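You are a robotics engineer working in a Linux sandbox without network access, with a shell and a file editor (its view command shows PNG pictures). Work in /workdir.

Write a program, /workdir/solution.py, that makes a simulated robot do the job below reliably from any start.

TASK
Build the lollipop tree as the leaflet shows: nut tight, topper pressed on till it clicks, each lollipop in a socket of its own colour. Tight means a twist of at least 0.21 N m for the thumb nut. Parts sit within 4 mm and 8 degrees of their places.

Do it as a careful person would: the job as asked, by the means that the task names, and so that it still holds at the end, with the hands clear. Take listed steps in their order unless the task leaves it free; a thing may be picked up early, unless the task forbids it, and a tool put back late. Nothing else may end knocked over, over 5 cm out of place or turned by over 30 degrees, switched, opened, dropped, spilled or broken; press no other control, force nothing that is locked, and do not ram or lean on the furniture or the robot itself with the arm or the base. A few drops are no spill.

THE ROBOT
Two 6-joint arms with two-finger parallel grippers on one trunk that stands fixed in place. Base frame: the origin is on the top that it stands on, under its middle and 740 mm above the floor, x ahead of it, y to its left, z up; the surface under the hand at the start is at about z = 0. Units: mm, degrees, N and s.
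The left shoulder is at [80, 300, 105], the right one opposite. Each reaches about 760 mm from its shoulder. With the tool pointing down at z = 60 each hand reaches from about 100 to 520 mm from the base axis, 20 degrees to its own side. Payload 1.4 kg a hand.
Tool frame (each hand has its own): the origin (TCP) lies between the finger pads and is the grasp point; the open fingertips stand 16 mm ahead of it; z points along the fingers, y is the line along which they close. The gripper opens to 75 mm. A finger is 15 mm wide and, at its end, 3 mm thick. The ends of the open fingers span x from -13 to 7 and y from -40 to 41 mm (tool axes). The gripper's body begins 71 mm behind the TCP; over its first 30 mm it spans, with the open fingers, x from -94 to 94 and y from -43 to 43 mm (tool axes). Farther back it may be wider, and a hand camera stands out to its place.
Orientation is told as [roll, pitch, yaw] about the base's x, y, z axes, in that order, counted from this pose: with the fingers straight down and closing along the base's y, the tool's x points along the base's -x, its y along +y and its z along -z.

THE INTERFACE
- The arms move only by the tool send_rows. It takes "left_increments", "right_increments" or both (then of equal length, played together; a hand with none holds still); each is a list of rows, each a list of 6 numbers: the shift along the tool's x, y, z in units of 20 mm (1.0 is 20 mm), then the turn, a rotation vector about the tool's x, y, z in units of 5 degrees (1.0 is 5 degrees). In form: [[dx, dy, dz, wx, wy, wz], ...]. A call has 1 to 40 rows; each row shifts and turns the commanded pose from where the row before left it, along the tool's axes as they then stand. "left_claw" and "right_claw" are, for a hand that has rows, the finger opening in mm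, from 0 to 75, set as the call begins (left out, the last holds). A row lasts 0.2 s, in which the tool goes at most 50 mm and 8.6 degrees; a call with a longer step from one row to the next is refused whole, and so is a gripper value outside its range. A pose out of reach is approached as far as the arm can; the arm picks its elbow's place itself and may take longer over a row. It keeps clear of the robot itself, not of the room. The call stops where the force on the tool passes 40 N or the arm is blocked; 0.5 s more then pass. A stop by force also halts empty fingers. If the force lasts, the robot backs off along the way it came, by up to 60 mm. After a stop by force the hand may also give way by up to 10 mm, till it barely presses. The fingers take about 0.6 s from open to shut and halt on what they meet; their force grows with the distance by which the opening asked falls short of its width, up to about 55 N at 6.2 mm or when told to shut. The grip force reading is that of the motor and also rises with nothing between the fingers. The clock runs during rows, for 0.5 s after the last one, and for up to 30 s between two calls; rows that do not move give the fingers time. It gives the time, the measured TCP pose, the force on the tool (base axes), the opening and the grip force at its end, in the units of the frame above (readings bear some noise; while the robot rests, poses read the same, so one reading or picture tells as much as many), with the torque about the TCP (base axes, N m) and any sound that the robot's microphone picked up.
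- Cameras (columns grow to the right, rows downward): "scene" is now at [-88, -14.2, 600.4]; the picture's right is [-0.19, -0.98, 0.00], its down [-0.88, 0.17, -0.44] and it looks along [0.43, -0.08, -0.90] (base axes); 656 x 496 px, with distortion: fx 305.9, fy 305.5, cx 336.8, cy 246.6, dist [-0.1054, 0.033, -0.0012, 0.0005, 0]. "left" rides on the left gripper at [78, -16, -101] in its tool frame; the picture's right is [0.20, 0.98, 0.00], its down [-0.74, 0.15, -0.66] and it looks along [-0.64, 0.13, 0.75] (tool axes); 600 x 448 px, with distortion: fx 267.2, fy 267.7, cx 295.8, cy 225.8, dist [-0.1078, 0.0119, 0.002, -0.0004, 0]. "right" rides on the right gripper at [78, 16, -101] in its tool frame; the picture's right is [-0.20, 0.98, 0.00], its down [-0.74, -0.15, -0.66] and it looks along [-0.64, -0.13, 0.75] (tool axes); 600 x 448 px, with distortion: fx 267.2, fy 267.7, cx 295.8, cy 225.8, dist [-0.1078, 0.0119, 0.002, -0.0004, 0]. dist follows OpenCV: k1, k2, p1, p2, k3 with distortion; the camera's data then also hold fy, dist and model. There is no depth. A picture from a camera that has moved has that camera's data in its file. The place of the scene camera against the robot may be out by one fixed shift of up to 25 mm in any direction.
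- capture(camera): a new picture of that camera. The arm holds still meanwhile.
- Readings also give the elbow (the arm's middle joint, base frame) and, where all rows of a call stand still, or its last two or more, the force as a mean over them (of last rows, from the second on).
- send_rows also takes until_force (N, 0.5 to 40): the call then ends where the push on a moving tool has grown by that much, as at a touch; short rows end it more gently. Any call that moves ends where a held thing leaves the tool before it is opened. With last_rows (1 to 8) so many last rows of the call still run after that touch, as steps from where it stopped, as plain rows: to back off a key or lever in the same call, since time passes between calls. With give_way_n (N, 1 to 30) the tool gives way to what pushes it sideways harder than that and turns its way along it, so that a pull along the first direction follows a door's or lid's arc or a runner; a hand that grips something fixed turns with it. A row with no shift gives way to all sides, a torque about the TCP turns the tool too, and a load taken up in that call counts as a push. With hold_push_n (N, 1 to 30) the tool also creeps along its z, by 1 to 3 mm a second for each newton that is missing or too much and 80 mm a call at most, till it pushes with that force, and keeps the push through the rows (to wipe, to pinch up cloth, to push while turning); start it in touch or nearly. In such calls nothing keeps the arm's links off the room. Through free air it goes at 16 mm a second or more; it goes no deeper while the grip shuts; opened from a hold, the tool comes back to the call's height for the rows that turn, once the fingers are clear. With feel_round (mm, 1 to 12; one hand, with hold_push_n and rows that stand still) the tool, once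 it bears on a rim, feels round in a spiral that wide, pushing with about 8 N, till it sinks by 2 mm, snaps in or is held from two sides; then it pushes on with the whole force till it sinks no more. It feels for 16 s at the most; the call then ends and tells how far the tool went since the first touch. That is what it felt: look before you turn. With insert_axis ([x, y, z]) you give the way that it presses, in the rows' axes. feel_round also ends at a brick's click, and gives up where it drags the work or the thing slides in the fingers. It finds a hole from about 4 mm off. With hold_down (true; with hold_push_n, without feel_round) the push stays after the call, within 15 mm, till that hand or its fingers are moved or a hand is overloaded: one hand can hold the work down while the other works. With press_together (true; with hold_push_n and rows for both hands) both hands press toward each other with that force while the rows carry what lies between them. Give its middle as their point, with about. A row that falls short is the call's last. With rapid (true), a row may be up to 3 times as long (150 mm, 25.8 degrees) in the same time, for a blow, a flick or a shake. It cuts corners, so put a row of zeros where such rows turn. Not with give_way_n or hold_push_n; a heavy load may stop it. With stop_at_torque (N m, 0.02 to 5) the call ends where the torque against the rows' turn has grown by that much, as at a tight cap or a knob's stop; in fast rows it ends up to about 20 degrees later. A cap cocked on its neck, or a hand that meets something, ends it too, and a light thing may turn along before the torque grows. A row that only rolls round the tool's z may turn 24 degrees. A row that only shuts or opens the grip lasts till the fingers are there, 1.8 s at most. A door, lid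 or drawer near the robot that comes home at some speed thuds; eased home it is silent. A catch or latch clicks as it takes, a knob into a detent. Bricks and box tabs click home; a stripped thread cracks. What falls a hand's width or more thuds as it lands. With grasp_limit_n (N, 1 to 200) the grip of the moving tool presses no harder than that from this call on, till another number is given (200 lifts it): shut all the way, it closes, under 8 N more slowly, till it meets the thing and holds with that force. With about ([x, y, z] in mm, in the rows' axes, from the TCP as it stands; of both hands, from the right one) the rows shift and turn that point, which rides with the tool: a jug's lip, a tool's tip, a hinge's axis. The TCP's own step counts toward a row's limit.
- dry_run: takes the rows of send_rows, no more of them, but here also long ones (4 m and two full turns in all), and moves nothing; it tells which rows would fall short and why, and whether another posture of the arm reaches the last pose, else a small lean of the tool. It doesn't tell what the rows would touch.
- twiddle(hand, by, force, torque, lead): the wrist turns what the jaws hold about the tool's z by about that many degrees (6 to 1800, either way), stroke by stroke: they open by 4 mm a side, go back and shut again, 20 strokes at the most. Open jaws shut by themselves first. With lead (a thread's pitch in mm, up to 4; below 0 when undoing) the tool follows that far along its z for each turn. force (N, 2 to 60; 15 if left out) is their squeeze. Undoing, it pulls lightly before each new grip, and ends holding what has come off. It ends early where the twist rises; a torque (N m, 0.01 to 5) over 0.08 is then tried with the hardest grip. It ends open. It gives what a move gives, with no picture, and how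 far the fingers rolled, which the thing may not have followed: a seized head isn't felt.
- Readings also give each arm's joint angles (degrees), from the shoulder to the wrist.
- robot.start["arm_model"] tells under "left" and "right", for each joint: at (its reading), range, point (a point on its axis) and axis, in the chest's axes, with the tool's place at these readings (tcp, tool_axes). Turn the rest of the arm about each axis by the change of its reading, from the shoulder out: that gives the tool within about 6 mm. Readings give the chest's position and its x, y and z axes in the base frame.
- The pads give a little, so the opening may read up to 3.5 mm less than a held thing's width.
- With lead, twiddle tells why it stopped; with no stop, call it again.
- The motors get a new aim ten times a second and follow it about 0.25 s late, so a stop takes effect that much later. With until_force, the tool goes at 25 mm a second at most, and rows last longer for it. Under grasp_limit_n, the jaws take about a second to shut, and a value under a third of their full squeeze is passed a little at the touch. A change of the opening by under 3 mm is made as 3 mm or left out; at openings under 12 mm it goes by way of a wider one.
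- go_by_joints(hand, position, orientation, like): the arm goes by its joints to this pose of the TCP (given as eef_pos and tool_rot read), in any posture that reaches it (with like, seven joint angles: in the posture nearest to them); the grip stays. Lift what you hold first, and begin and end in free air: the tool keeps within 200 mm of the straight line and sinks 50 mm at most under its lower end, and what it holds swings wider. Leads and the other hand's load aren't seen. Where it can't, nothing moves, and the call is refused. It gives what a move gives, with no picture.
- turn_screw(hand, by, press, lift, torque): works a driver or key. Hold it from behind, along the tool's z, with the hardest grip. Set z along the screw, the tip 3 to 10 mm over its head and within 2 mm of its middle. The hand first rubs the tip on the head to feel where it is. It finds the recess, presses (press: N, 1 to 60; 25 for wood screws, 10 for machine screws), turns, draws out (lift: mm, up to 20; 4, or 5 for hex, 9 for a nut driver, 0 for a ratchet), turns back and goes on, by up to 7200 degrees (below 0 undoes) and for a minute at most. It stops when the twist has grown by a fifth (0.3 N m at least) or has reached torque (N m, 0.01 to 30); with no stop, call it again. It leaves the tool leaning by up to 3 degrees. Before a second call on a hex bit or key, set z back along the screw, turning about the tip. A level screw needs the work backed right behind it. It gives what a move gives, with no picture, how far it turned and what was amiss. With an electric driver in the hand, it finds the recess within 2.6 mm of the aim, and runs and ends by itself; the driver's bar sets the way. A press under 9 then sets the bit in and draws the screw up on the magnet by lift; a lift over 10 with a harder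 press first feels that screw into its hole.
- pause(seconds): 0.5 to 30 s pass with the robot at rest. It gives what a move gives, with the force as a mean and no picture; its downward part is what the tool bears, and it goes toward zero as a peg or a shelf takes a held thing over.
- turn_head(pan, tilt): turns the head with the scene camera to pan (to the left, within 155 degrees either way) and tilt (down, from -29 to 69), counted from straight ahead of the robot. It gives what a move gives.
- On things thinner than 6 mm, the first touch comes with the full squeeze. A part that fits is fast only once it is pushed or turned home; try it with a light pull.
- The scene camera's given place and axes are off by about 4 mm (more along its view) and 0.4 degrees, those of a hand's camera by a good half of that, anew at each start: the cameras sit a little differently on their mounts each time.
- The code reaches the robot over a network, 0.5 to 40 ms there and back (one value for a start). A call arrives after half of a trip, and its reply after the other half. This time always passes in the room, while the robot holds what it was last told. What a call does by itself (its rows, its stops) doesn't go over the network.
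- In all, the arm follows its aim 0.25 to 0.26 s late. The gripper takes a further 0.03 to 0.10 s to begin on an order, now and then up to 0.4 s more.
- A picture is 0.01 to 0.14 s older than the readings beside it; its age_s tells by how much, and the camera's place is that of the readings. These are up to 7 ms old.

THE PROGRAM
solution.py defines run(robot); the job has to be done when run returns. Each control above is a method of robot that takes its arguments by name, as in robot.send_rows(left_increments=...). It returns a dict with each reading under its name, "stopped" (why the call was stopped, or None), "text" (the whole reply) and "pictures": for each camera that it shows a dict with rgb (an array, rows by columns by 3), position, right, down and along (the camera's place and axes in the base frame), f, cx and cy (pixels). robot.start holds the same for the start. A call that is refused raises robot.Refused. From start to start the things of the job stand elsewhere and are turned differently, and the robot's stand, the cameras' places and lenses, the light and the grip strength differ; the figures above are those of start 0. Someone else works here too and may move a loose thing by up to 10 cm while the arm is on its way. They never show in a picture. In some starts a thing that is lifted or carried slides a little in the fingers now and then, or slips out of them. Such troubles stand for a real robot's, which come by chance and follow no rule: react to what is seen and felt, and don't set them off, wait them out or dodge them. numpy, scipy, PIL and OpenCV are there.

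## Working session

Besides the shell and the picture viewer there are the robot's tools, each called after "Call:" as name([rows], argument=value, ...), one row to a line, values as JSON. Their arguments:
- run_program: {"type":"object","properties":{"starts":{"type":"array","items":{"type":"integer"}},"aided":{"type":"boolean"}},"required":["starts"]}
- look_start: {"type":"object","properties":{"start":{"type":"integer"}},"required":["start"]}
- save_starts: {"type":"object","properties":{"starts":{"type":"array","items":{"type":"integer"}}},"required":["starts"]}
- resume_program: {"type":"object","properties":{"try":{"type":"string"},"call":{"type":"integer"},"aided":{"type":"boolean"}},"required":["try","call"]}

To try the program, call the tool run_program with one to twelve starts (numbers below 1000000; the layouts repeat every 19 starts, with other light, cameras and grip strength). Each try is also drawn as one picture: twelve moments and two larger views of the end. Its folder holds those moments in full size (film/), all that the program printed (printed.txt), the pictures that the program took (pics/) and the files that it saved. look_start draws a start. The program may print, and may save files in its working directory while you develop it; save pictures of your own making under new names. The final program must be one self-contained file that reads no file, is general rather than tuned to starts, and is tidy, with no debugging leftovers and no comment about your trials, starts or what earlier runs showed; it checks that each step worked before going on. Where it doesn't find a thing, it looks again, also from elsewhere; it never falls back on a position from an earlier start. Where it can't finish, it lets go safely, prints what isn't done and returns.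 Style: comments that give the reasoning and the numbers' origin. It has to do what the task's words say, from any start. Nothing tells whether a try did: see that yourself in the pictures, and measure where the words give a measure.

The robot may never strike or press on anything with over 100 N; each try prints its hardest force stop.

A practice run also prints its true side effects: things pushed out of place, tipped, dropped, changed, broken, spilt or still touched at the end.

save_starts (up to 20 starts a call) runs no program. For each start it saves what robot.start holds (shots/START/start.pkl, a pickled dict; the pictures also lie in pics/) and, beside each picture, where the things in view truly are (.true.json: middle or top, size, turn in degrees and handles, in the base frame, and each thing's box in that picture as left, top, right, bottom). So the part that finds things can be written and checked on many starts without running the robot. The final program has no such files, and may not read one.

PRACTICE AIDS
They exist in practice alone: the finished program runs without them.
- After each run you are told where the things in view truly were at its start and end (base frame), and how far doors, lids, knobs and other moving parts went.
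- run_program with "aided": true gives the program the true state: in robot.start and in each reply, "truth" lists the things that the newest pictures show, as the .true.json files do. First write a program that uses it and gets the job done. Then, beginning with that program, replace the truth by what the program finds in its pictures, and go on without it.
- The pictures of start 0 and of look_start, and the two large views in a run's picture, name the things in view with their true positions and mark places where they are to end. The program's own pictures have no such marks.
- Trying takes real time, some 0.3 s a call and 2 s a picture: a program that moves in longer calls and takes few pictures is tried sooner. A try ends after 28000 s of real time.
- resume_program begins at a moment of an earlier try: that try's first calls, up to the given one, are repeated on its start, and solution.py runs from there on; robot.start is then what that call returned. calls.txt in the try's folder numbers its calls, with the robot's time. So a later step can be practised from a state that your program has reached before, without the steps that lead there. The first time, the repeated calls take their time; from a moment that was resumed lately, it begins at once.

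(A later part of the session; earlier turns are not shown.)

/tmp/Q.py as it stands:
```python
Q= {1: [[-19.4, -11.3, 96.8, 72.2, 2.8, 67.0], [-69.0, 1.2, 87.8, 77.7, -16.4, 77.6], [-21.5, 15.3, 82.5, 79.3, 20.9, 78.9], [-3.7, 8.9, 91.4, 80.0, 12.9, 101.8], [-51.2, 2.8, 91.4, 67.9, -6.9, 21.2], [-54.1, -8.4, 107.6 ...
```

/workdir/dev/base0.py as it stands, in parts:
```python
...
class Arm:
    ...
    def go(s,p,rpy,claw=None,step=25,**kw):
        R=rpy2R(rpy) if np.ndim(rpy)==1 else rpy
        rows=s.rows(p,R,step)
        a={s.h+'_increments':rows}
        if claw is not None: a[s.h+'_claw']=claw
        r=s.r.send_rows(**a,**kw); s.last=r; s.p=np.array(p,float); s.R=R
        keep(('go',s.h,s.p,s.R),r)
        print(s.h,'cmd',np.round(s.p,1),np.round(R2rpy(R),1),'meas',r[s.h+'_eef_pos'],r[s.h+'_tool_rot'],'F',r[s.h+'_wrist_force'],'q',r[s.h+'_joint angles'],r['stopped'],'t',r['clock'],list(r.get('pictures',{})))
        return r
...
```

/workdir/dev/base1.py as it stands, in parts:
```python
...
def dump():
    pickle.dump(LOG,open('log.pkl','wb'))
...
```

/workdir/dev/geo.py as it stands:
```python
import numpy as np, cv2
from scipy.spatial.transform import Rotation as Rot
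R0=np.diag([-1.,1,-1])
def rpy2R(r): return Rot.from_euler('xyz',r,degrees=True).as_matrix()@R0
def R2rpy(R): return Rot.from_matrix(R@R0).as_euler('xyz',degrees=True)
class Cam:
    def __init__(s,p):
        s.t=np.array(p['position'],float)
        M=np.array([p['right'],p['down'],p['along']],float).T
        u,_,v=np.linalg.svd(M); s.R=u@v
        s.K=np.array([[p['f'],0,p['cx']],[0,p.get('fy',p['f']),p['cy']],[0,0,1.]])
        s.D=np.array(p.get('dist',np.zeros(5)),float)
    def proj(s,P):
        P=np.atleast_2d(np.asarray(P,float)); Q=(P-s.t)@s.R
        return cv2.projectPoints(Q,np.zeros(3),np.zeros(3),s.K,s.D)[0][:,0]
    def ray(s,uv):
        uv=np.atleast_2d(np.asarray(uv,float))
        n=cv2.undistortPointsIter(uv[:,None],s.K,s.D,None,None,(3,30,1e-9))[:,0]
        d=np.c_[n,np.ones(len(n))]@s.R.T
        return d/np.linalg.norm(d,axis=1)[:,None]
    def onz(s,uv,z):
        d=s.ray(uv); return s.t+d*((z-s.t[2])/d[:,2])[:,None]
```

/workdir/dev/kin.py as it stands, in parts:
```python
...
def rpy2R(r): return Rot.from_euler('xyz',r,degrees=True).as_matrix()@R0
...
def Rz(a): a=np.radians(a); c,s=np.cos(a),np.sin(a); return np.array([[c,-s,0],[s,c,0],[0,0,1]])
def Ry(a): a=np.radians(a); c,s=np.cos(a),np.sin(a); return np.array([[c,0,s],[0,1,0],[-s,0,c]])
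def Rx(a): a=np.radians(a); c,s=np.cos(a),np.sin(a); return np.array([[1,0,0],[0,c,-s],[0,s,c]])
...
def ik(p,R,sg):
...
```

```bash
cd /workdir; cut -c1-260 runs/003_start0/printed.txt | head -44
```

```text
right cmd [ 388.  -489.4  236.4] [ -0. -30. -30.] err [-1.4 -0.9 -2.6] [ 0.3  0.3 -0.1] F [0.0, 1.7, -2.2] op 75.0 0.0 None t 2.2 []
left cmd [338.4 236.2 212.3] [ 19.7 -10.9 -88.9] err [ 0.9 -0.   0.7] [0.1 0.1 0.2] F [1.1, 0.4, 1.2] op 75.0 0.0 None t 5.3 []
left cmd [253.8  41.1 215.5] [  16.9   12.6 -142.8] err [-0.3 -0.4 -0.1] [-0.2  0.   0.2] F [-0.4, -0.4, 0.2] op 75.0 0.0 None t 7.6 []
left cmd [373.5 156.1 140.9] [  -1.2  -21.1 -100.7] err [ 0.1 -0.6  1. ] [-0.1 -0.1 -0. ] F [-1.8, -0.1, -0.2] op 75.0 0.1 None t 9.9 []
left cmd [380.  284.2 135.2] [   2.4  -12.7 -105.7] err [ 0.9 -1.1 -0.3] [-0.3  0.5  0.1] F [2.1, -0.6, 1.1] op 75.0 0.1 None t 11.4 []
left cmd [285.6  76.5 172.2] [ 13.  -14.2 -72.9] err [-0.5 -1.2 -2.6] [ 0.1  0.5 -0.3] F [0.0, 0.6, -2.8] op 75.0 0.1 None t 13.6 []
left cmd [284.  166.4 174.7] [  -5.7   21.7 -157.5] err [ 1.  -1.   0.3] [-0.3  0.1  0.3] F [0.2, 1.0, 0.4] op 75.0 0.0 None t 16.7 []
left cmd [348.8 372.7 141.7] [ 17.6 -11.9 -59.7] err [ 0.4 -0.8 -0.8] [ 0.3  0.2 -0.1] F [1.2, 0.0, 0.3] op 75.0 0.1 None t 20.2 []
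left cmd [385.1  35.1 140.2] [ -9.   -8.5 -32.8] err [-1.   0.5  2.3] [-0.3 -0.5  0. ] F [2.0, -1.2, 1.2] op 75.0 0.1 None t 23.0 []
left cmd [264.8 469.  151.8] [  9.8 -29.8 -26.6] err [-0.  -0.3  1.7] [-0.   0.2  0. ] F [1.2, 0.7, 0.6] op 75.0 0.0 None t 26.9 []
left cmd [404.  179.3 158.7] [   7.8  -11.5 -113. ] err [-0.5 -0.1 -1.2] [-0.2 -0.   0.1] F [-0.9, 0.8, -0.3] op 75.0 0.0 None t 30.1 []
left cmd [313.6 192.9 127.4] [   2.9  -30.2 -114.2] err [ 2.   1.4 -0.3] [ 0.1  0.1 -0.2] F [1.6, -0.1, 0.3] op 75.0 0.0 None t 31.4 []
left cmd [291.6  56.3 197.7] [ 17.5 -15.4 -81.1] err [-1.7  0.6 -1.1] [-0.   0.3 -0.5] F [-0.6, 0.3, 0.0] op 75.0 0.1 None t 33.5 []
left cmd [311.3 272.2 166.3] [ 18.1 -26.9 -84. ] err [ 0.8 -1.2  0.6] [0.1 0.  0.2] F [-0.3, 0.2, 0.2] op 75.0 0.0 None t 35.6 []
left cmd [380.4 496.8 162.8] [ 10.2 -14.3 -63.4] err [  1.6 -46.   13.9] [-5.9  0.3 -0.6] F [1.8, -18.9, 3.2] op 75.0 0.1 None t 37.8 []
left cmd [311.5 328.9 131. ] [ -6.4 -23.2 -60.6] err [1.2 0.3 0.3] [ 0.  -0.1 -0.2] F [0.9, 0.6, 0.4] op 75.0 0.0 None t 39.5 []
left cmd [385.7 267.7 143.9] [ 18.4 -25.6 -97.6] err [ 1.5 -2.5 -0.5] [-0.1  0.1  0.1] F [-2.4, 0.1, -1.3] op 75.0 0.0 None t 41.2 []
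left cmd [268.3 421.9 191.5] [ 19.  -16.4 -63.6] err [ 2.3 -1.2  2.3] [ 0.  -0.1 -0.1] F [0.4, -1.1, -0.1] op 75.0 0.0 None t 43.2 []
left cmd [323.2 206.4 146. ] [  -1.7   15.9 -109.3] err [ 0.8 -0.2  1.8] [-0.1  0.1 -0. ] F [-2.4, 1.3, -2.0] op 75.0 0.1 None t 45.7 []
left cmd [376.8 425.8 140.4] [ 16.   -8.1 -42.8] err [-0.7  0.  -1.3] [ 0.2  0.5 -0.3] F [0.7, 1.1, 0.1] op 75.0 0.2 None t 48.4 []
left cmd [345.6 114.6 143.8] [-19.2 -16.4 -15. ] err [-2.1  1.  -0.8] [-0.  -0.1 -0.3] F [0.1, 0.0, -0.9] op 75.0 0.0 None t 51.0 []
left cmd [256.3 114.1 188.8] [ 2.3 23.8 72.8] err [-0.1 -1.1  0.1] [ 0.2 -0.2 -0.3] F [0.7, 0.2, 1.0] op 75.0 0.1 None t 54.3 []
left cmd [297.3 197.1 172.9] [ -5.8 -29.   50.6] err [-0.   0.1  0.8] [0.  0.4 0.1] F [0.8, 0.8, -1.0] op 75.0 0.0 None t 56.6 []
left cmd [379.1 269.9 167.9] [-16.1  23.3  62.5] err [ 0.4 -1.5  0.6] [-0.  -0.2 -0.2] F [-2.7, -0.5, -1.4] op 75.0 0.1 None t 59.0 []
left cmd [373.3 156.3 160.5] [-17.7   9.   62.9] err [ 0.4 -1.1 -0. ] [-0.2  0.1 -0.4] F [1.7, -0.4, 1.0] op 75.0 0.1 None t 60.3 []
left cmd [305.3  95.7 175. ] [-16.2  -2.7 -14.8] err [ 0.9 -0.3 -0.1] [ 0.3 -0.   0.2] F [-1.1, 0.5, -0.3] op 75.0 0.0 None t 63.0 []
left cmd [392.9 372.8 129.2] [  4.1 -22.2  23.3] err [-0.7 -2.3  0.1] [-0.2  0.2 -0.3] F [2.1, 0.2, 0.3] op 75.0 0.0 None t 65.3 []
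left cmd [297.3 135.4 166. ] [ -0.8 -12.   42.5] err [-0.9 -0.  -0.5] [ 0.1  0.2 -0. ] F [-0.9, 0.8, -1.2] op 75.0 0.1 None t 67.7 []
left cmd [379.3 162.5 134.9] [  6.  -25.5  -9.8] err [-0.4 -1.2  2.4] [-0.3 -0.1 -0.1] F [-0.4, -0.6, 0.4] op 75.0 0.0 None t 69.8 []
left cmd [242.5 128.8 153.4] [-16.   -3.5  36.2] err [ 1.3 -0.4 -0.5] [ 0.1 -0.1 -0.2] F [-0.4, 0.1, 1.4] op 75.0 0.0 None t 71.9 []
left cmd [407.6  68.7 186. ] [-17.    7.7  59.7] err [-0.2 -0.7  1.5] [ 0.3 -0.2 -0.3] F [-1.3, 0.3, -0.8] op 75.0 0.0 None t 73.7 []
left cmd [361.5 443.  136.6] [-16.7  23.4  90.3] err [ 34.1 -63.2  11.5] [  2.7  -3.6 -12.3] F [2.6, -0.8, 0.7] op 75.0 0.2 stopped in row 13 (left hand): the arm was blocked (forearm on something outside); the commanded pose is now the measured one t 76.9 ['t
left cmd [346.  214.1 167.1] [-12.    1.6   5.3] err [-14.  -50.4  -1.8] [  2.5  -2.9 -11.2] F [-0.3, -0.2, -0.2] op 75.0 0.0 None t 80.0 ['stops so far: 1']
left cmd [435.1  91.  179.7] [  9.4 -28.1 -95.2] err [-41.9 -65.8  -3.6] [  2.7  -2.9 -11.3] F [-0.7, 0.1, -1.1] op 75.0 0.0 None t 83.4 ['stops so far: 1']
left cmd [432.6 335.2 133. ] [-12.2 -26.6 -53.4] err [  9.3 -70.    8.7] [  2.9  -3.2 -11.3] F [-1.4, 0.0, -0.4] op 75.0 0.1 None t 85.5 ['stops so far: 1']
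left cmd [393.4 320.3 225. ] [   1.1   34.6 -117.7] err [  2.6 -64.9   4.7] [  2.3  -2.8 -10.9] F [0.8, -0.3, -1.1] op 75.0 0.0 None t 88.6 ['stops so far: 1']
left cmd [206.1  95.5 154.6] [   4.9   -7.1 -125.9] err [-33.2 -18.4 -17. ] [  2.7  -3.1 -11.3] F [0.5, -0.1, 1.0] op 75.0 0.0 None t 91.0 ['stops so far: 1']
left cmd [477.5 300.  254.2] [  0. -40.  -0.] err [ -4.6 -82.5   7.4] [  2.8  -2.9 -11.6] F [0.0, -0.1, 0.9] op 75.0 0.1 None t 95.1 ['stops so far: 1']
left cmd [388.  489.4 236.4] [  0. -30.  30.] err [ 35.9 -66.7  12.5] [  2.7  -2.8 -11.5] F [-0.8, -0.7, -1.1] op 75.0 0.1 None t 97.0 ['stops so far: 1']
right cmd [ 438.8 -300.   236.4] [  0. -30.   0.] err [ 0.6 -1.6 -2.1] [0.2 0.1 0.1] F [0.4, 0.7, 0.5] op 75.0 0.2 None t 98.8 ['stops so far: 1']
right cmd [ 348.  -321.4  220. ] [  8.2 -16.1 -35.9] err [-1.  -0.3 -0.9] [-0.   0.3  0.5] F [0.5, 0.3, -0.2] op 75.0 0.0 None t 100.5 ['stops so far: 1']
right cmd [ 367.8 -187.6  179. ] [  4.6  30.  -89.7] err [-1.  -1.1 -2.4] [-0.1  0.3  0.1] F [-2.3, 0.4, -0.7] op 75.0 0.0 None t 103.2 ['stops so far: 1']
right cmd [ 331.3 -322.6  177.2] [ 19.6   7.3 -76.9] err [ 1.7  1.4 -1.9] [ 0.2  0.2 -0.1] F [-0.7, 0.2, -0.3] op 75.0 0.1 None t 104.7 ['stops so far: 1']
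right cmd [ 360.6 -424.9  194.8] [ 12.6   8.5 -99.2] err [-1.3  0.8 -0.3] [0.3 0.1 0.1] F [-1.7, 1.6, -1.9] op 75.0 0.0 None t 106.1 ['stops so far: 1']
```

View /workdir/runs/003_start0/film.png

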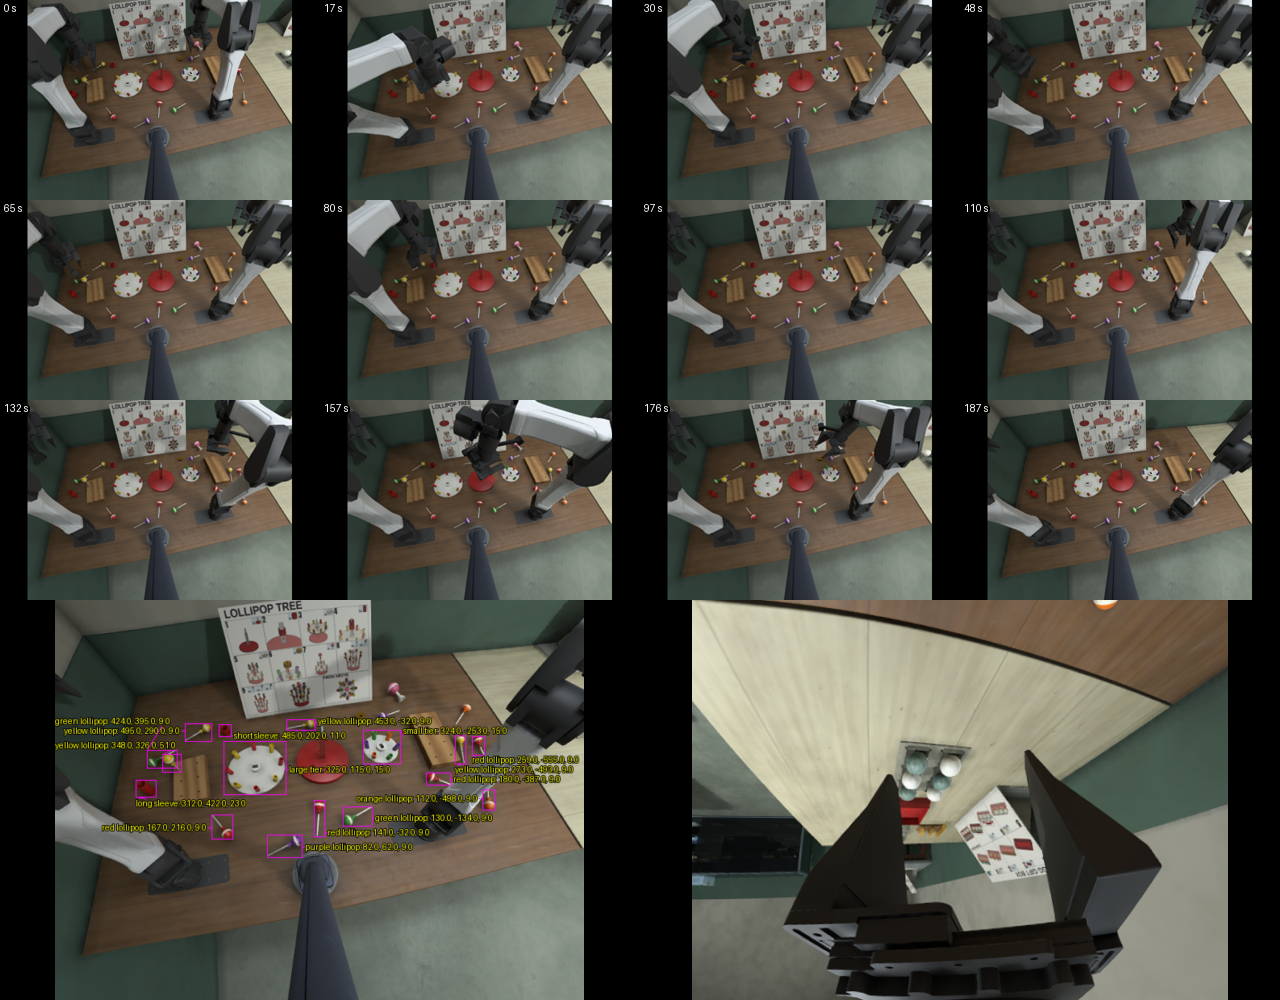

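```bash
cd /workdir; cat > /tmp/k.py <<'EOF'
import sys; sys.path.insert(0,'dev')
from geo import *
import pickle,json
S=3
xs=np.arange(900,-250,-S); ys=np.arange(1000,-900,-S)
P=np.stack(np.broadcast_arrays(xs[:,None],ys[None],0*xs[:,None]),-1).reshape(-1,3).astype(float)
out=[]
for i in [0,1,2,3,6,9,12,17,18]:
    s=pickle.load(open(f'shots/{i}/start.pkl','rb'))
    c=Cam(s['pictures']['scene']); uv=c.proj(P).reshape(len(xs),len(ys),2).astype(np.float32)
    im=cv2.remap(s['pictures']['scene']['rgb'],uv[...,0],uv[...,1],cv2.INTER_LINEAR)
    im=np.clip(im*1.5,0,255).astype(np.uint8)
    for y in range(-800,1000,100):
        u=int((1000-y)/S); im[::4,u]=(0,255,255); cv2.putText(im,str(y//100),(u,10),0,.35,(0,255,255))
    for x in range(-200,900,100):
        v=int((900-x)/S); im[v,::4]=(0,255,255); cv2.putText(im,str(x//100),(0,v),0,.35,(0,255,255))
    cv2.putText(im,f'S{i}',(20,370),0,.7,(255,255,0))
    out.append(im)
W=np.vstack([np.hstack(out[k:k+3]) for k in (0,3,6)]); cv2.imwrite('/tmp/a.png',W[...,::-1])
EOF
python3 /tmp/k.py
```

```text
(no output)
```

View /tmp/a.png

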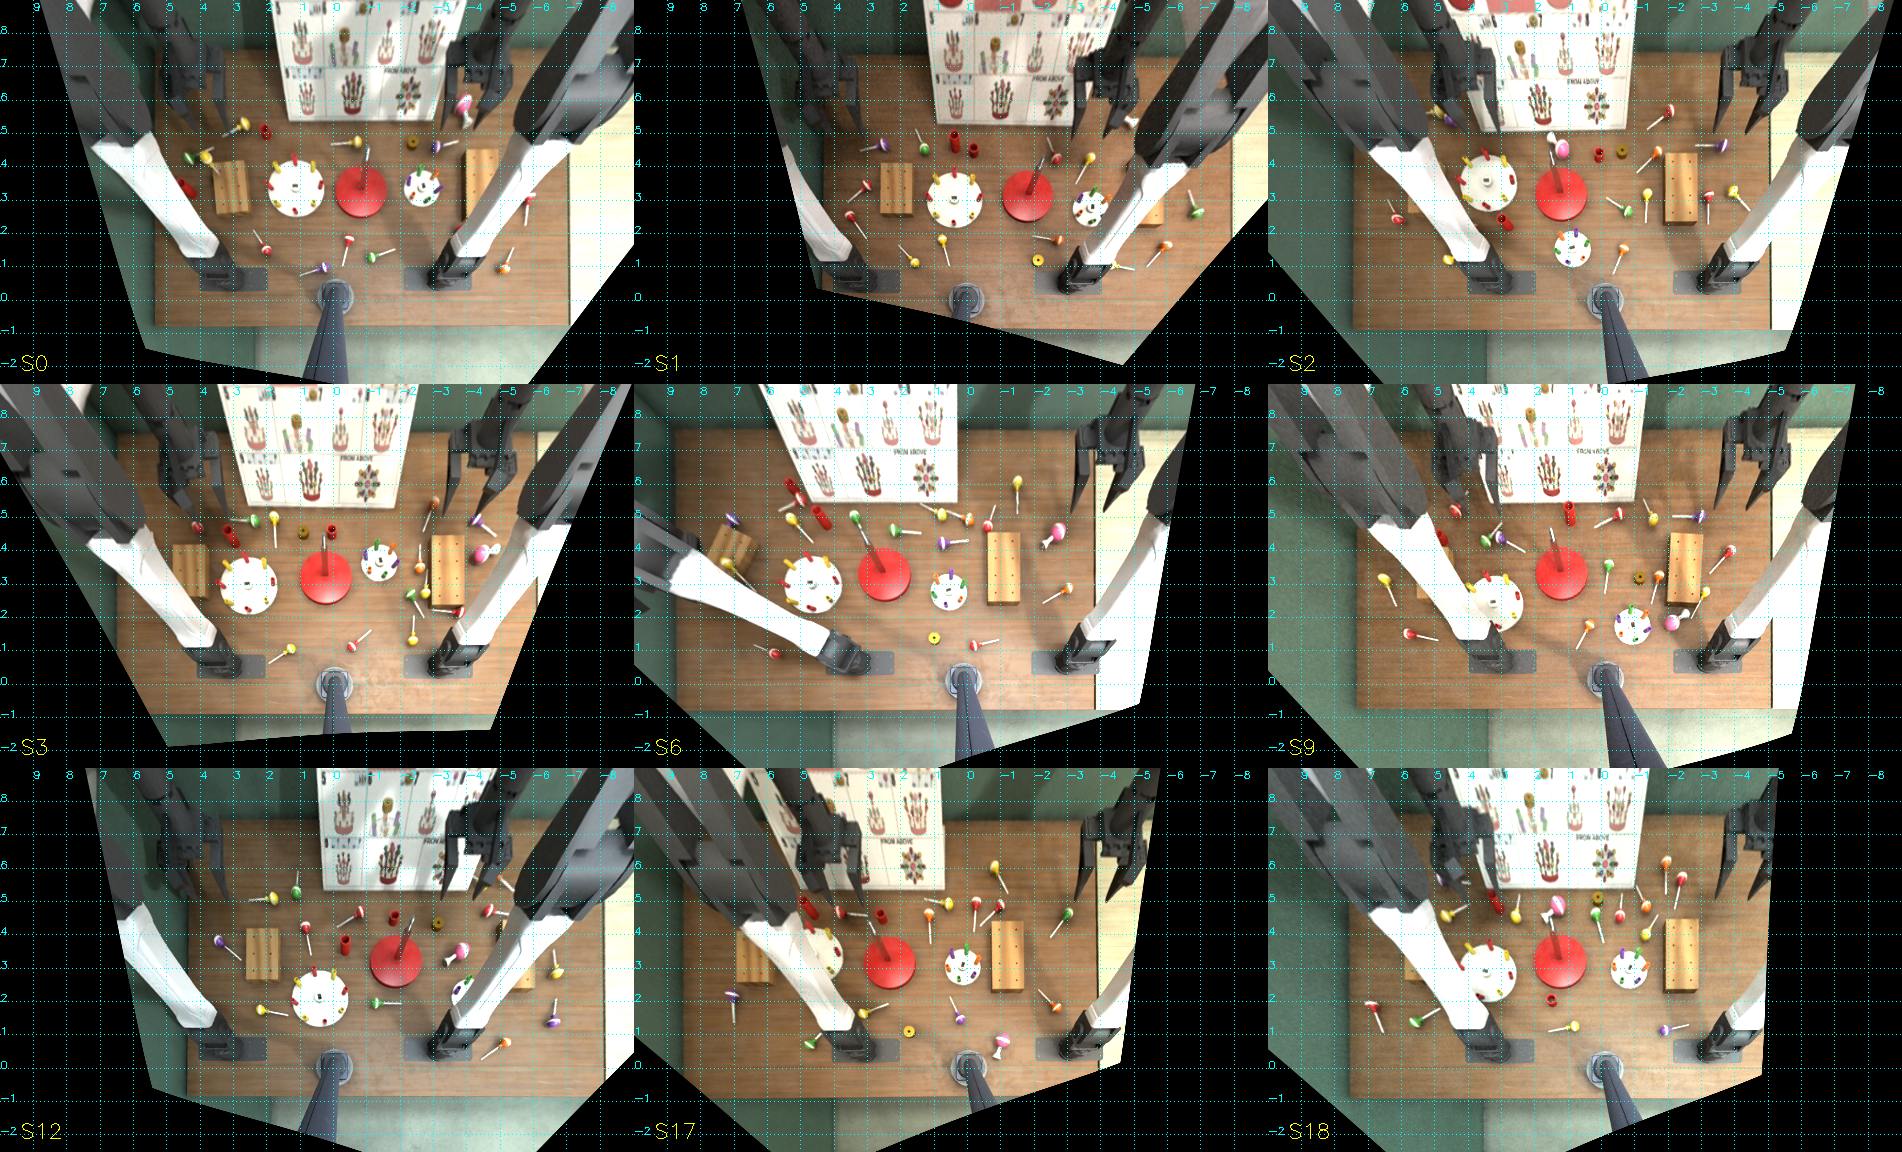

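```bash
cd /workdir; cat > dev/ba_sift.py <<'EOF'
import sys; sys.path.insert(0,'/workdir/dev')
from geo import Cam
from kin import *
import pickle,cv2
from scipy.optimize import least_squares
from scipy.sparse import lil_matrix
run=sys.argv[1]
LOG=pickle.load(open(run+'/log.pkl','rb'))
V=[]
for tag,r in LOG:
    if tag[0]=='snap' and tag[1]!='scene':
        h=tag[1]; p=r['pictures'][h]; V.append(dict(h=h,sg=1 if h=='left' else -1,pic=p,cam=Cam(p),rd=tag[2],truth=r.get('truth')))
mask={}
for h in ('left','right'):
    st=np.array([v['pic']['rgb'].astype(np.float32).max(2) for v in V if v['h']==h])
    m=(np.percentile(st,75,axis=0)<95)&(np.arange(448)[:,None]>160)
    mask[h]=255-cv2.dilate(m.astype(np.uint8)*255,np.ones((15,15)))
sift=cv2.SIFT_create(contrastThreshold=0.015,enable_precise_upscale=True)
for v in V:
    g=cv2.cvtColor(v['pic']['rgb'],cv2.COLOR_RGB2GRAY)
    k,d=sift.detectAndCompute(g,mask[v['h']]); v['uv']=np.array([x.pt for x in k]); d=np.sqrt(d/d.sum(1,keepdims=True)); v['d']=d
    v['ray']=v['cam'].ray(v['uv'])
print([len(v['uv']) for v in V])
par={}
def find(a):
    while par.setdefault(a,a)!=a: a=par[a]
    return a
bf=cv2.BFMatcher()
for i,a in enumerate(V):
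    for j in range(i):
        b=V[j]
        m=[x for x,y in bf.knnMatch(a['d'],b['d'],2) if x.distance<.75*y.distance]
        if len(m)<15: continue
        ia=np.array([x.queryIdx for x in m]); ib=np.array([x.trainIdx for x in m])
        na=a['ray'][ia]@a['cam'].R; nb=b['ray'][ib]@b['cam'].R
        E,inl=cv2.findEssentialMat(na[:,:2]/na[:,2:],nb[:,:2]/nb[:,2:],np.eye(3),cv2.RANSAC,.999,.8/267)
        if inl is None or inl.sum()<14: continue
        for x,y in zip(ia[inl[:,0]>0],ib[inl[:,0]>0]): par[find((i,x))]=find((j,y))
tr={}
for a in list(par): tr.setdefault(find(a),[]).append(a)
obs=[];X=[]
for t in tr.values():
    if len(t)<3 or len({i for i,_ in t})<len(t): continue
    A=np.zeros((3,3));b=np.zeros(3)
    for i,k in t:
        d=V[i]['ray'][k]; M=np.eye(3)-np.outer(d,d); A+=M; b+=M@V[i]['cam'].t
    if np.linalg.eigvalsh(A)[0]<.03: continue
    x=np.linalg.solve(A,b)
    if any(((x-V[i]['cam'].t)/np.linalg.norm(x-V[i]['cam'].t))@V[i]['ray'][k]<np.cos(.12) for i,k in t) or np.linalg.norm(x)>1200: continue
    for i,k in t:
        n=V[i]['ray'][k]@V[i]['cam'].R; obs.append((i,len(X),n[0]/n[2],n[1]/n[2]))
    X.append(x)
obs=np.array(obs);X=np.array(X); ci=obs[:,0].astype(int); pi=obs[:,1].astype(int); N=len(V)
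print(len(X),len(obs),np.bincount(ci,minlength=N))
pickle.dump((V,obs,X),open('/tmp/ba_'+run.split('/')[-1]+'.pkl','wb'))
EOF
python3 dev/ba_sift.py runs/003_start0; python3 dev/ba_sift.py runs/003_start19
```

```text
[713, 1066, 1255, 918, 868, 595, 605, 645, 514, 1092, 980, 1036, 713, 645, 782, 840, 667, 861, 455, 756, 525, 486, 422, 556, 736, 179, 647, 731, 745, 731, 181, 890, 1244, 889, 649, 749, 879, 661, 469, 377, 542, 927, 599, 477, 465, 777, 715, 996, 639, 341, 435, 481, 413, 859, 896, 930, 701, 774, 421, 577, 564, 701, 876, 507, 398, 543, 746, 850, 890, 728, 477, 831]
1371 7931 [125 131 186  87 171  51  76  85  75 171 141 214 104  83 118  96  93 138
  74 127  23  53  61 116 117   3 110 146 142 142   8 193 185 143 102  41
 165  86  64  18 130 166  30  55  35 148 127 178 119  33  48  65  51 204
 186 208 161 118  61 128  66 121 185  92  51  51 168 182 146 160  36 158]
[812, 1092, 1375, 1041, 999, 688, 612, 696, 561, 1219, 1091, 1154, 818, 734, 865, 869, 708, 985, 531, 815, 592, 529, 491, 671, 794, 197, 736, 795, 802, 868, 249, 971, 1363, 845, 760, 788, 1104, 864, 673, 547, 666, 1207, 780, 667, 642, 905, 847, 1216, 829, 523, 588, 653, 593, 1119, 1201, 1177, 868, 1013, 722, 806, 716, 889, 1140, 755, 532, 645, 881, 1005, 1177, 984, 715, 939]
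1494 8590 [120 150 169  81 186  47  65  86  71 160 145 244 110  89 123  77 103 150
  89 130  32  58  52 106 120   1 118 152 135 150  10 205 211 106 113  43
 165  79  77  22 124 202  35  62  44 163 137 210 146  45  62  76  62 221
 201 235 183 119  84 163  96 152 237 124  50  70 183 201 162 165  47 179]
```

```bash
cd /workdir; cat > dev/ba2.py <<'EOF'
import sys; sys.path.insert(0,'/workdir/dev')
from geo import Cam
from kin import *
import pickle,cv2
from scipy.sparse import csr_matrix,diags
from scipy.sparse.linalg import spsolve
name=sys.argv[1]
V,obs,X=pickle.load(open(f'/tmp/ba_{name}.pkl','rb'))
ci=obs[:,0].astype(int); pi=obs[:,1].astype(int); N=len(V); n=obs[:,2:]
Rc=np.array([v['cam'].R for v in V]); tc=np.array([v['cam'].t for v in V]); R0_,t0=Rc.copy(),tc.copy()
def skew(v):
    S=np.zeros(v.shape+(3,)); S[...,0,1]=-v[...,2];S[...,0,2]=v[...,1];S[...,1,0]=v[...,2];S[...,1,2]=-v[...,0];S[...,2,0]=-v[...,1];S[...,2,1]=v[...,0]; return S
for it in range(40):
    D=X[pi]-tc[ci]; Q=np.einsum('nij,ni->nj',Rc[ci],D); r=(Q[:,:2]/Q[:,2:]-n)*267
    e=np.linalg.norm(r,axis=1); c=max(.5,15*.7**it); w=1/(1+(e/c)**2)/.4**2
    J=np.zeros((len(e),2,3)); J[:,0,0]=J[:,1,1]=1/Q[:,2]; J[:,:,2]=-Q[:,:2]/Q[:,2:]**2; J=267*J@Rc[ci].transpose(0,2,1)
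    Jc=np.concatenate([-J,J@skew(D)],2)
    rows=np.repeat(np.arange(2*len(e)),9); cols=np.concatenate([np.broadcast_to((ci[:,None]*6+np.arange(6))[:,None],(len(e),2,6)),np.broadcast_to((6*N+pi[:,None]*3+np.arange(3))[:,None],(len(e),2,3))],2).ravel()
    A=csr_matrix((np.concatenate([Jc,J],2).ravel(),(rows,cols)),shape=(2*len(e),6*N+3*len(X)))
    W=diags(np.repeat(w,2)); pw=np.r_[np.tile([1/15**2]*3+[1/.08**2]*3,N),np.zeros(3*len(X))]
    pr=np.r_[np.c_[tc-t0,Rot.from_matrix(Rc@R0_.transpose(0,2,1)).as_rotvec()].ravel(),np.zeros(3*len(X))]
    d=-spsolve((A.T@W@A+diags(pw+1e-4)).tocsc(),A.T@(W@r.ravel())+pw*pr)
    dc=d[:6*N].reshape(N,6); tc=tc+dc[:,:3]; Rc=Rot.from_rotvec(dc[:,3:]).as_matrix()@Rc; X=X+d[6*N:].reshape(-1,3)
print('median px',np.median(e),(e<1).mean())
good=np.bincount(ci,e<1,N)
for i,v in enumerate(V):
    v['R'],v['t'],v['n']=Rc[i],tc[i],good[i]
    if i%3==0: print(v['h'],int(good[i]),(tc[i]-t0[i]).round(1),Rot.from_matrix(Rc[i]@R0_[i].T).as_rotvec(degrees=True).round(2))
pickle.dump((V,X),open(f'/tmp/ba2_{name}.pkl','wb'))
print(np.histogram(X[:,2],np.arange(-20,40,3)))
EOF
python3 dev/ba2.py 003_start0; python3 dev/ba2.py 003_start19 | tail -16
```

```text
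median px 0.2707053784179142 0.8660950699785651
left 106 [-4.3  2.9  1.2] [ 1.93 -0.01  0.56]
left 75 [-0.8  1.5  3. ] [ 2.01  0.35 -0.44]
left 66 [-4.   0.1  0.4] [1.36 0.86 0.25]
left 145 [-1.3  2.3  3. ] [ 2.23 -0.17  0.01]
left 88 [-5.1  2.4 -0.6] [1.8  0.54 0.47]
left 82 [-3.8  3.5 -0.1] [1.76 0.67 0.61]
left 67 [-3.  -1.3 -0.8] [1.   0.97 0.19]
left 46 [ 1.6  0.7 -3.9] [ 1.73 -0.23  0.09]
left 102 [-1.  -1.4 -2.1] [ 2.32 -0.45 -0.  ]
left 128 [-1.5 -1.9 -2.2] [ 1.97 -0.    0.24]
left 8 [ 0.1 -5.7 -2.8] [ 0.71  0.9  -0.41]
left 114 [-1.5  1.6  3.1] [ 1.98  0.7  -0.22]
right 153 [ 3.6 -3.1  0.1] [-0.74  0.19 -1.51]
right 15 [ 0.8 -5.7 -3.9] [-0.57  0.83 -1.28]
right 26 [-0.1 -7.  -2.1] [-1.13  0.05 -1.13]
right 139 [ 3.1 -2.1 -4.6] [-1.73  0.13 -1.36]
right 107 [-6.   4.2  1.3] [-1.11 -1.53 -1.81]
right 54 [2.8 3.7 3.3] [-1.15  0.84 -1.5 ]
right 174 [-4.2  1.3  4.9] [-2.23  0.55 -1.28]
right 95 [0.2 2.8 4.1] [-1.74  0.71 -1.66]
right 53 [2.3 2.8 4.1] [-1.59  1.13 -1.12]
right 83 [5.5 1.2 1.3] [-1.16  0.69 -1.36]
right 150 [-2.7  1.6  1.7] [-1.15 -0.13 -1.85]
right 146 [ 4.1 -1.7 -5.5] [-1.41  0.95 -1.07]
(array([ 1,  1,  2,  2,  7, 16, 47, 45, 54, 54, 33, 47, 26, 48, 50, 46, 14,
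        8,  5]), array([-20, -17, -14, -11,  -8,  -5,  -2,   1,   4,   7,  10,  13,  16,
        19,  22,  25,  28,  31,  34,  37]))
left 87 [-0.8 -0.   5. ] [1.69 0.55 0.11]
right 149 [ 2.7  0.1 -0.9] [-0.92  0.28 -1.61]
right 18 [ 2.9 -0.7 -3.6] [-0.73  1.07 -1.42]
right 28 [ 3.1 -1.6 -3.3] [-1.49  0.31 -1.21]
right 149 [ 2.8  0.3 -3.8] [-2.01  0.33 -1.45]
right 131 [-3.8 -1.3  1.4] [-0.7  -1.4  -1.79]
right 61 [0.4 2.9 1. ] [-0.88  0.43 -1.6 ]
right 182 [-2.8 -2.7  2.7] [-1.92  0.59 -1.33]
right 94 [-1.1  0.8  2.9] [-1.69  0.65 -1.67]
right 78 [0.6 1.  2.9] [-1.41  0.91 -1.26]
right 107 [3.8 2.1 1.3] [-1.44  0.61 -1.4 ]
right 161 [-2.1 -1.8  1.5] [-0.89 -0.25 -1.78]
right 148 [ 5.6  0.7 -3.8] [-1.58  1.42 -1.06]
(array([ 1,  1,  4, 10, 19, 40, 52, 69, 44, 31, 38, 40, 44, 51, 42, 26, 14,
       10,  5]), array([-20, -17, -14, -11,  -8,  -5,  -2,   1,   4,   7,  10,  13,  16,
        19,  22,  25,  28,  31,  34,  37]))
```

```bash
cd /workdir; cat > dev/ba3.py <<'EOF'
import sys; sys.path.insert(0,'/workdir/dev')
from geo import Cam
from kin import *
import pickle
from scipy.optimize import least_squares
np.set_printoptions(linewidth=200,suppress=True,precision=2)
def vr(w): return Rot.from_rotvec(w,degrees=True).as_matrix()
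def rv(R): return Rot.from_matrix(R).as_rotvec(degrees=True)
def frames(q,sg,L=np.zeros(6),T=np.zeros((5,2))):
    F=[];R=Rz(q[0]); p=np.array([60,sg*300,0.]); F.append((p,R[:,2])); p=p+R@[20+L[0],0,105]
    R=R@Rx(T[0,0])@Ry(q[1]); F.append((p,R[:,1])); p=p+R@[0,L[5],264+L[1]]
    R=R@Rx(T[1,0])@Rz(T[1,1])@Ry(q[2]); F.append((p,R[:,1])); p=p+R@[-60,0,245+L[2]]
    R=R@Rx(T[2,0])@Rz(T[2,1])@Ry(q[3]); F.append((p,R[:,1])); p=p+R@[L[4],0,74.1+L[3]]
    R=R@Rz(T[3,0])@Rx(q[4]); F.append((p,R[:,0])); R=R@Ry(T[4,0])@Rz(q[5]); F.append((p,R[:,2]))
    return F,p+R@[44,0,166.3],R
def grav(q,sg):
    F,p,R=frames(q,sg)
    M=[(1.4,1,(F[1][0]+F[2][0])/2),(1.0,2,(F[2][0]+F[3][0])/2),(.45,3,(F[3][0]+F[4][0])/2),(.4,4,F[4][0]+R[:,2]*10),(.7,5,F[4][0]+R@[5,0,80])]
    return np.array([sum(np.cross(c-F[j][0],[0,0,-9.81e-3*m])@F[j][1] for m,k,c in M if k>=j) for j in range(6)])
if __name__=='__main__':
  V,X=pickle.load(open(f'/tmp/ba2_{sys.argv[1]}.pkl','rb'))
  prev={}
  for v in V:
    h=v['h']; p=np.array(v['rd'][h+'_eef_pos']); R=rpy2R(v['rd'][h+'_tool_rot']); v['q']=ik(p,R,v['sg']); v['g']=grav(v['q'],v['sg'])
    v['ct']=R.T@(v['cam'].t-p); v['cR']=R.T@v['cam'].R; v['dir']=np.sign(v['q']-prev.get(h,v['q'])); prev[h]=v['q']
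  V=[v for i,v in enumerate(V) if v['n']>45 and i not in (13,30)]
  blocks=dict(off=(6,3),he=(6,np.r_[[2.5]*3,[.3]*3]),base=(5,np.r_[[3]*3,[1]*2]),g=(6,.3),gs=(6,.5),dir=(6,.3),L=(6,1.5),T=(10,.4),gain=(6,.01),sc=(12,.4))
  for use in (['off'],['off','he'],['off','he','base'],['off','he','base','g'],['off','he','base','g','gs'],['off','he','base','g','gs','dir'],['off','he','base','g','gs','L','T'],['off','he','base','g','gs','gain'],['off','he','base','g','gs','sc'],list(blocks)):
    def unpack(x):
        out={};k=7
        for sg in (1,-1):
            out[sg]={b:np.zeros(n) for b,(n,s) in blocks.items()}
            for b in use: n,s=blocks[b]; out[sg][b]=x[k:k+n]*s; k+=n
        return out
    def res(x):
        P=unpack(x); o=[]; G=vr(x[3:6])
        for v in V:
            a=P[v['sg']]; qr=np.radians(v['q']); q=v['q']+a['off']+a['g']*v['g']+a['gs']*np.tanh(v['g']/.03)+a['dir']*v['dir']+a['gain']*v['q']+a['sc'][:6]*np.sin(qr)+a['sc'][6:]*np.cos(qr)
            _,p,R=frames(q,v['sg'],a['L'],a['T'].reshape(5,2)); b0=np.array([60,300*v['sg'],0]); B=vr(np.r_[a['base'][3:],0])
            t=b0+a['base'][:3]+B@(p+R@(v['ct']+a['he'][:3])-b0); Rc=B@R@vr(a['he'][3:])@v['cR']
            o.append(np.r_[t-((1+x[6]*.01)*G@v['t']+x[:3]),rv(Rc@(G@v['R']).T)])
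        return np.array(o)
    n=7+2*sum(blocks[b][0] for b in use)
    s=least_squares(lambda x:np.r_[(res(x)/[.5,.5,.5,.1,.1,.1]).ravel(),x[7:]],np.zeros(n),max_nfev=5)
    r=res(s.x); print(use,'rms',r.std(0),'gauge',s.x[:7])
    if len(use) in(1,2,4,5,10):
      for sg,a in unpack(s.x).items(): print('    ',sg,{b:a[b] for b in use})
EOF
python3 dev/ba3.py 003_start0 | sed 's/array//g' > /tmp/o1 & python3 dev/ba3.py 003_start19 | sed 's/array//g' > /tmp/o2; wait; cat /tmp/o1 /tmp/o2
```

```text
['off'] rms [1.88 2.39 1.1  0.2  0.18 0.13] gauge [-2.5   2.06  1.38  0.05  0.71  0.12 -0.19]
     1 {'off': ([-0.13,  0.12,  0.83,  0.41, -1.82, -0.12])}
     -1 {'off': ([ 0.67,  1.02, -0.38,  0.22,  1.67,  1.78])}
['off', 'he'] rms [0.58 0.59 0.51 0.16 0.13 0.12] gauge [-2.67  1.76  4.8   0.02  0.71  0.14 -0.52]
     1 {'off': ([-0.2 ,  0.16,  0.26,  0.89, -1.75, -0.19]), 'he': ([ 0.69, -1.99, -0.42, -0.04,  0.14,  0.06])}
     -1 {'off': ([ 0.89,  0.29, -0.44,  0.88,  1.8 ,  1.98]), 'he': ([-4.86, -1.38,  1.21, -0.19,  0.21,  0.04])}
['off', 'he', 'base'] rms [0.54 0.55 0.5  0.16 0.11 0.12] gauge [-2.13  1.48  6.78 -0.04  0.67  0.21 -0.85]
['off', 'he', 'base', 'g'] rms [0.53 0.52 0.37 0.07 0.08 0.11] gauge [-2.78  1.56  5.07 -0.02  0.81  0.25 -0.74]
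     1 {'off': ([-0.06, -0.04, -0.52,  0.86, -1.67, -0.16]), 'he': ([ 0.52, -1.9 ,  0.7 , -0.02,  0.14,  0.06]), 'base': ([ 0.08, -1.05,  0.12, -0.1 , -0.19]), 'g': ([-0.  ,  0.04,  0.18,  0.32,  1.01, -0.  ])}
     -1 {'off': ([ 0.9 , -0.15, -0.82,  0.85,  1.74,  1.89]), 'he': ([-5.05, -1.34,  1.37, -0.17,  0.24,  0.04]), 'base': ([-0.08,  1.05, -0.12, -0.04,  0.2 ]), 'g': ([0.  , 0.04, 0.09, 0.22, 0.7 , 0.04])}
['off', 'he', 'base', 'g', 'gs'] rms [0.54 0.52 0.34 0.05 0.07 0.11] gauge [-2.8   1.58  4.84 -0.04  0.81  0.24 -0.74]
     1 {'off': ([-0.07, -0.04, -0.26,  0.75, -1.68, -0.16]), 'he': ([ 0.52, -1.91,  0.73, -0.02,  0.14,  0.06]), 'base': ([ 0.07, -1.12,  0.17, -0.15, -0.19]), 'g': ([0.  , 0.04, 0.15, 0.17, 0.41, 0.  ]), 'gs': ([-0.  , -0.  , -0.01,  0.1 ,  0.14, -0.02])}
     -1 {'off': ([ 0.9 , -0.13, -0.69,  0.69,  1.77,  1.89]), 'he': ([-5.01, -1.34,  1.47, -0.18,  0.26,  0.04]), 'base': ([-0.08,  1.12, -0.17, -0.05,  0.19]), 'g': ([0.  , 0.04, 0.07, 0.22, 0.11, 0.  ]), 'gs': ([ 0.  , -0.  , -0.02,  0.17,  0.13,  0.08])}
['off', 'he', 'base', 'g', 'gs', 'dir'] rms [0.49 0.42 0.34 0.05 0.07 0.07] gauge [-2.33  1.57  5.4  -0.07  0.82  0.24 -0.84]
['off', 'he', 'base', 'g', 'gs', 'L', 'T'] rms [0.52 0.51 0.34 0.05 0.07 0.11] gauge [-2.8   1.59  5.04 -0.09  0.83  0.24 -0.79]
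['off', 'he', 'base', 'g', 'gs', 'gain'] rms [0.52 0.51 0.34 0.05 0.07 0.1 ] gauge [-2.27  1.64  5.65 -0.04  0.82  0.25 -0.91]
['off', 'he', 'base', 'g', 'gs', 'sc'] rms [0.49 0.5  0.34 0.05 0.07 0.1 ] gauge [-2.3   1.66  5.66 -0.04  0.82  0.25 -0.9 ]
['off', 'he', 'base', 'g', 'gs', 'dir', 'L', 'T', 'gain', 'sc'] rms [0.42 0.39 0.34 0.05 0.06 0.07] gauge [-2.27  1.65  5.97 -0.06  0.84  0.24 -0.92]
     1 {'off': ([-0.5 , -0.32,  0.09,  1.05, -2.02, -0.15]), 'he': ([ 0.34, -1.86,  0.46, -0.02,  0.13,  0.06]), 'base': ([ 0.06, -1.71,  0.18, -0.14, -0.2 ]), 'g': ([0.  , 0.07, 0.11, 0.18, 0.02, 0.  ]), 'gs': ([ 0.  , -0.01,  0.  ,  0.09,  0.08,  0.  ]), 'dir': ([-0.1 , -0.03, -0.  , -0.01, -0.  , -0.  ]), 'L': ([-0.16,  0.24,  0.69,  0.65,  0.31, -0.27]), 'T': ([-0.26, -0.  , -0.  , -0.03, -0.01,  0.07, -0.07,  0.  , -0.06, -0.  ]), 'gain': ([-0., -0., -0., -0., -0.,  0.]), 'sc': ([ 0.18, -0.1 , -0.03,  0.  , -0.15, -0.03,  0.38,  0.07,  0.02,  0.05,  0.18,  0.03])}
     -1 {'off': ([ 1.2 ,  0.05, -0.76,  1.11,  1.84,  1.75]), 'he': ([-5.22, -1.42,  1.31, -0.16,  0.25,  0.04]), 'base': ([-0.06,  1.71, -0.18, -0.07,  0.19]), 'g': ([-0.  ,  0.05,  0.05,  0.1 , -0.02,  0.  ]), 'gs': ([-0.  ,  0.  , -0.02,  0.12,  0.1 ,  0.05]), 'dir': ([-0.09, -0.01,  0.  , -0.  , -0.01, -0.03]), 'L': ([ 0.08, -0.35, -0.01, -0.  ,  0.11, -0.68]), 'T': ([-0.  ,  0.  ,  0.08, -0.1 ,  0.1 ,  0.1 ,  0.03, -0.  , -0.05,  0.  ]), 'gain': ([ 0., -0., -0., -0., -0., -0.]), 'sc': ([-0.13, -0.02,  0.01,  0.01, -0.08, -0.  , -0.11, -0.15,  0.01,  0.06,  0.07,  0.1 ])}
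['off'] rms [1.31 0.97 0.79 0.2  0.13 0.16] gauge [-4.22  3.95  4.44  0.05  0.73 -0.11  0.15]
     1 {'off': ([-0.08,  0.31, -0.54,  1.47, -1.69, -0.08])}
     -1 {'off': ([ 0.64,  0.59, -0.69,  0.91,  1.71,  2.07])}
['off', 'he'] rms [0.63 0.65 0.58 0.17 0.12 0.16] gauge [-3.98  3.14  7.51  0.05  0.67 -0.02 -0.21]
     1 {'off': ([-0.18,  0.17,  0.  ,  1.1 , -1.75, -0.22]), 'he': ([-1.9 , -1.22, -4.2 , -0.09, -0.15,  0.04])}
     -1 {'off': ([ 0.83,  0.38, -0.91,  1.28,  1.73,  2.17]), 'he': ([-1.09, -0.73, -0.47,  0.  , -0.  ,  0.02])}
['off', 'he', 'base'] rms [0.54 0.61 0.53 0.16 0.11 0.16] gauge [-3.42  2.78 10.02  0.22  0.63  0.11 -0.57]
['off', 'he', 'base', 'g'] rms [0.49 0.6  0.45 0.09 0.09 0.15] gauge [-4.    2.82  8.14  0.25  0.77  0.15 -0.48]
     1 {'off': ([ 0.04,  0.  , -0.92,  1.52, -1.7 , -0.17]), 'he': ([-2.12, -1.09, -3.22, -0.06, -0.14,  0.04]), 'base': ([ 0.13, -1.61, -0.5 ,  0.08, -0.28]), 'g': ([-0.  ,  0.04,  0.13,  0.27,  1.02,  0.01])}
     -1 {'off': ([ 0.9 , -0.17, -0.4 ,  0.99,  1.72,  2.06]), 'he': ([-1.36, -0.63, -0.22,  0.03,  0.02,  0.03]), 'base': ([0.08, 1.47, 0.08, 0.25, 0.25]), 'g': ([-0.  ,  0.04, -0.02,  0.21,  0.72,  0.05])}
['off', 'he', 'base', 'g', 'gs'] rms [0.5  0.6  0.42 0.07 0.08 0.15] gauge [-4.19  2.88  8.13  0.23  0.79  0.13 -0.47]
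     1 {'off': ([ 0.02,  0.01, -0.67,  1.4 , -1.7 , -0.16]), 'he': ([-2.12, -1.13, -3.16, -0.05, -0.14,  0.04]), 'base': ([ 0.07, -1.62, -0.26,  0.05, -0.26]), 'g': ([-0.  ,  0.04,  0.1 ,  0.12,  0.43,  0.  ]), 'gs': ([ 0.  ,  0.  , -0.02,  0.11,  0.13,  0.02])}
     -1 {'off': ([ 0.87, -0.15, -0.19,  0.86,  1.74,  2.05]), 'he': ([-1.32, -0.61, -0.09,  0.02,  0.03,  0.03]), 'base': ([-0.07,  1.62,  0.26,  0.25,  0.24]), 'g': ([ 0.  ,  0.04, -0.06,  0.18,  0.1 ,  0.  ]), 'gs': ([-0.  , -0.  , -0.01,  0.16,  0.14,  0.12])}
['off', 'he', 'base', 'g', 'gs', 'dir'] rms [0.43 0.53 0.42 0.07 0.08 0.12] gauge [-3.73  2.85  8.79  0.2   0.81  0.14 -0.57]
['off', 'he', 'base', 'g', 'gs', 'L', 'T'] rms [0.48 0.59 0.41 0.07 0.08 0.15] gauge [-4.13  2.78  8.67  0.23  0.8   0.09 -0.33]
['off', 'he', 'base', 'g', 'gs', 'gain'] rms [0.48 0.59 0.42 0.07 0.08 0.14] gauge [-3.78  2.88  9.08  0.26  0.8   0.16 -0.62]
['off', 'he', 'base', 'g', 'gs', 'sc'] rms [0.48 0.59 0.41 0.07 0.08 0.14] gauge [-3.8   2.9   8.76  0.28  0.8   0.18 -0.59]
['off', 'he', 'base', 'g', 'gs', 'dir', 'L', 'T', 'gain', 'sc'] rms [0.39 0.51 0.41 0.07 0.07 0.1 ] gauge [-3.65  2.87  9.33  0.25  0.82  0.11 -0.47]
     1 {'off': ([-0.08, -0.39, -0.43,  1.96, -1.66, -0.17]), 'he': ([-2.05, -1.15, -3.08, -0.05, -0.16,  0.04]), 'base': ([ 0.05, -1.65, -0.3 ,  0.09, -0.24]), 'g': ([-0.  ,  0.07,  0.03,  0.02,  0.03, -0.  ]), 'gs': ([ 0.  , -0.01, -0.01,  0.12,  0.07, -0.07]), 'dir': ([-0.1 , -0.02, -0.01, -0.02, -0.03,  0.02]), 'L': ([ 1.2 ,  0.38,  0.23,  0.12, -0.05, -2.36]), 'T': ([-0.4 , -0.  ,  0.17,  0.02,  0.13,  0.26,  0.06, -0.  , -0.09, -0.  ]), 'gain': ([-0., -0., -0., -0., -0., -0.]), 'sc': ([ 0.13, -0.06,  0.15, -0.04, -0.12,  0.02,  0.23,  0.1 , -0.03,  0.11, -0.01, -0.07])}
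     -1 {'off': ([ 0.85,  0.34, -0.42,  1.15,  1.57,  2.15]), 'he': ([-1.34, -0.62, -0.4 ,  0.03,  0.02,  0.03]), 'base': ([-0.05,  1.65,  0.3 ,  0.26,  0.23]), 'g': ([-0.  ,  0.01, -0.01,  0.14,  0.01,  0.  ]), 'gs': ([ 0.  ,  0.01, -0.01,  0.11,  0.1 ,  0.09]), 'dir': ([-0.1 , -0.01, -0.  ,  0.01, -0.03, -0.04]), 'L': ([-0.35, -0.1 ,  0.17, -0.49, -0.59, -0.71]), 'T': ([-0.01, -0.  ,  0.05, -0.02,  0.03, -0.14,  0.04,  0.  , -0.08,  0.  ]), 'gain': ([-0.,  0., -0., -0., -0.,  0.]), 'sc': ([ 0.03,  0.09, -0.08,  0.02, -0.07, -0.06,  0.19, -0.22,  0.03,  0.08,  0.08, -0.04])}
```

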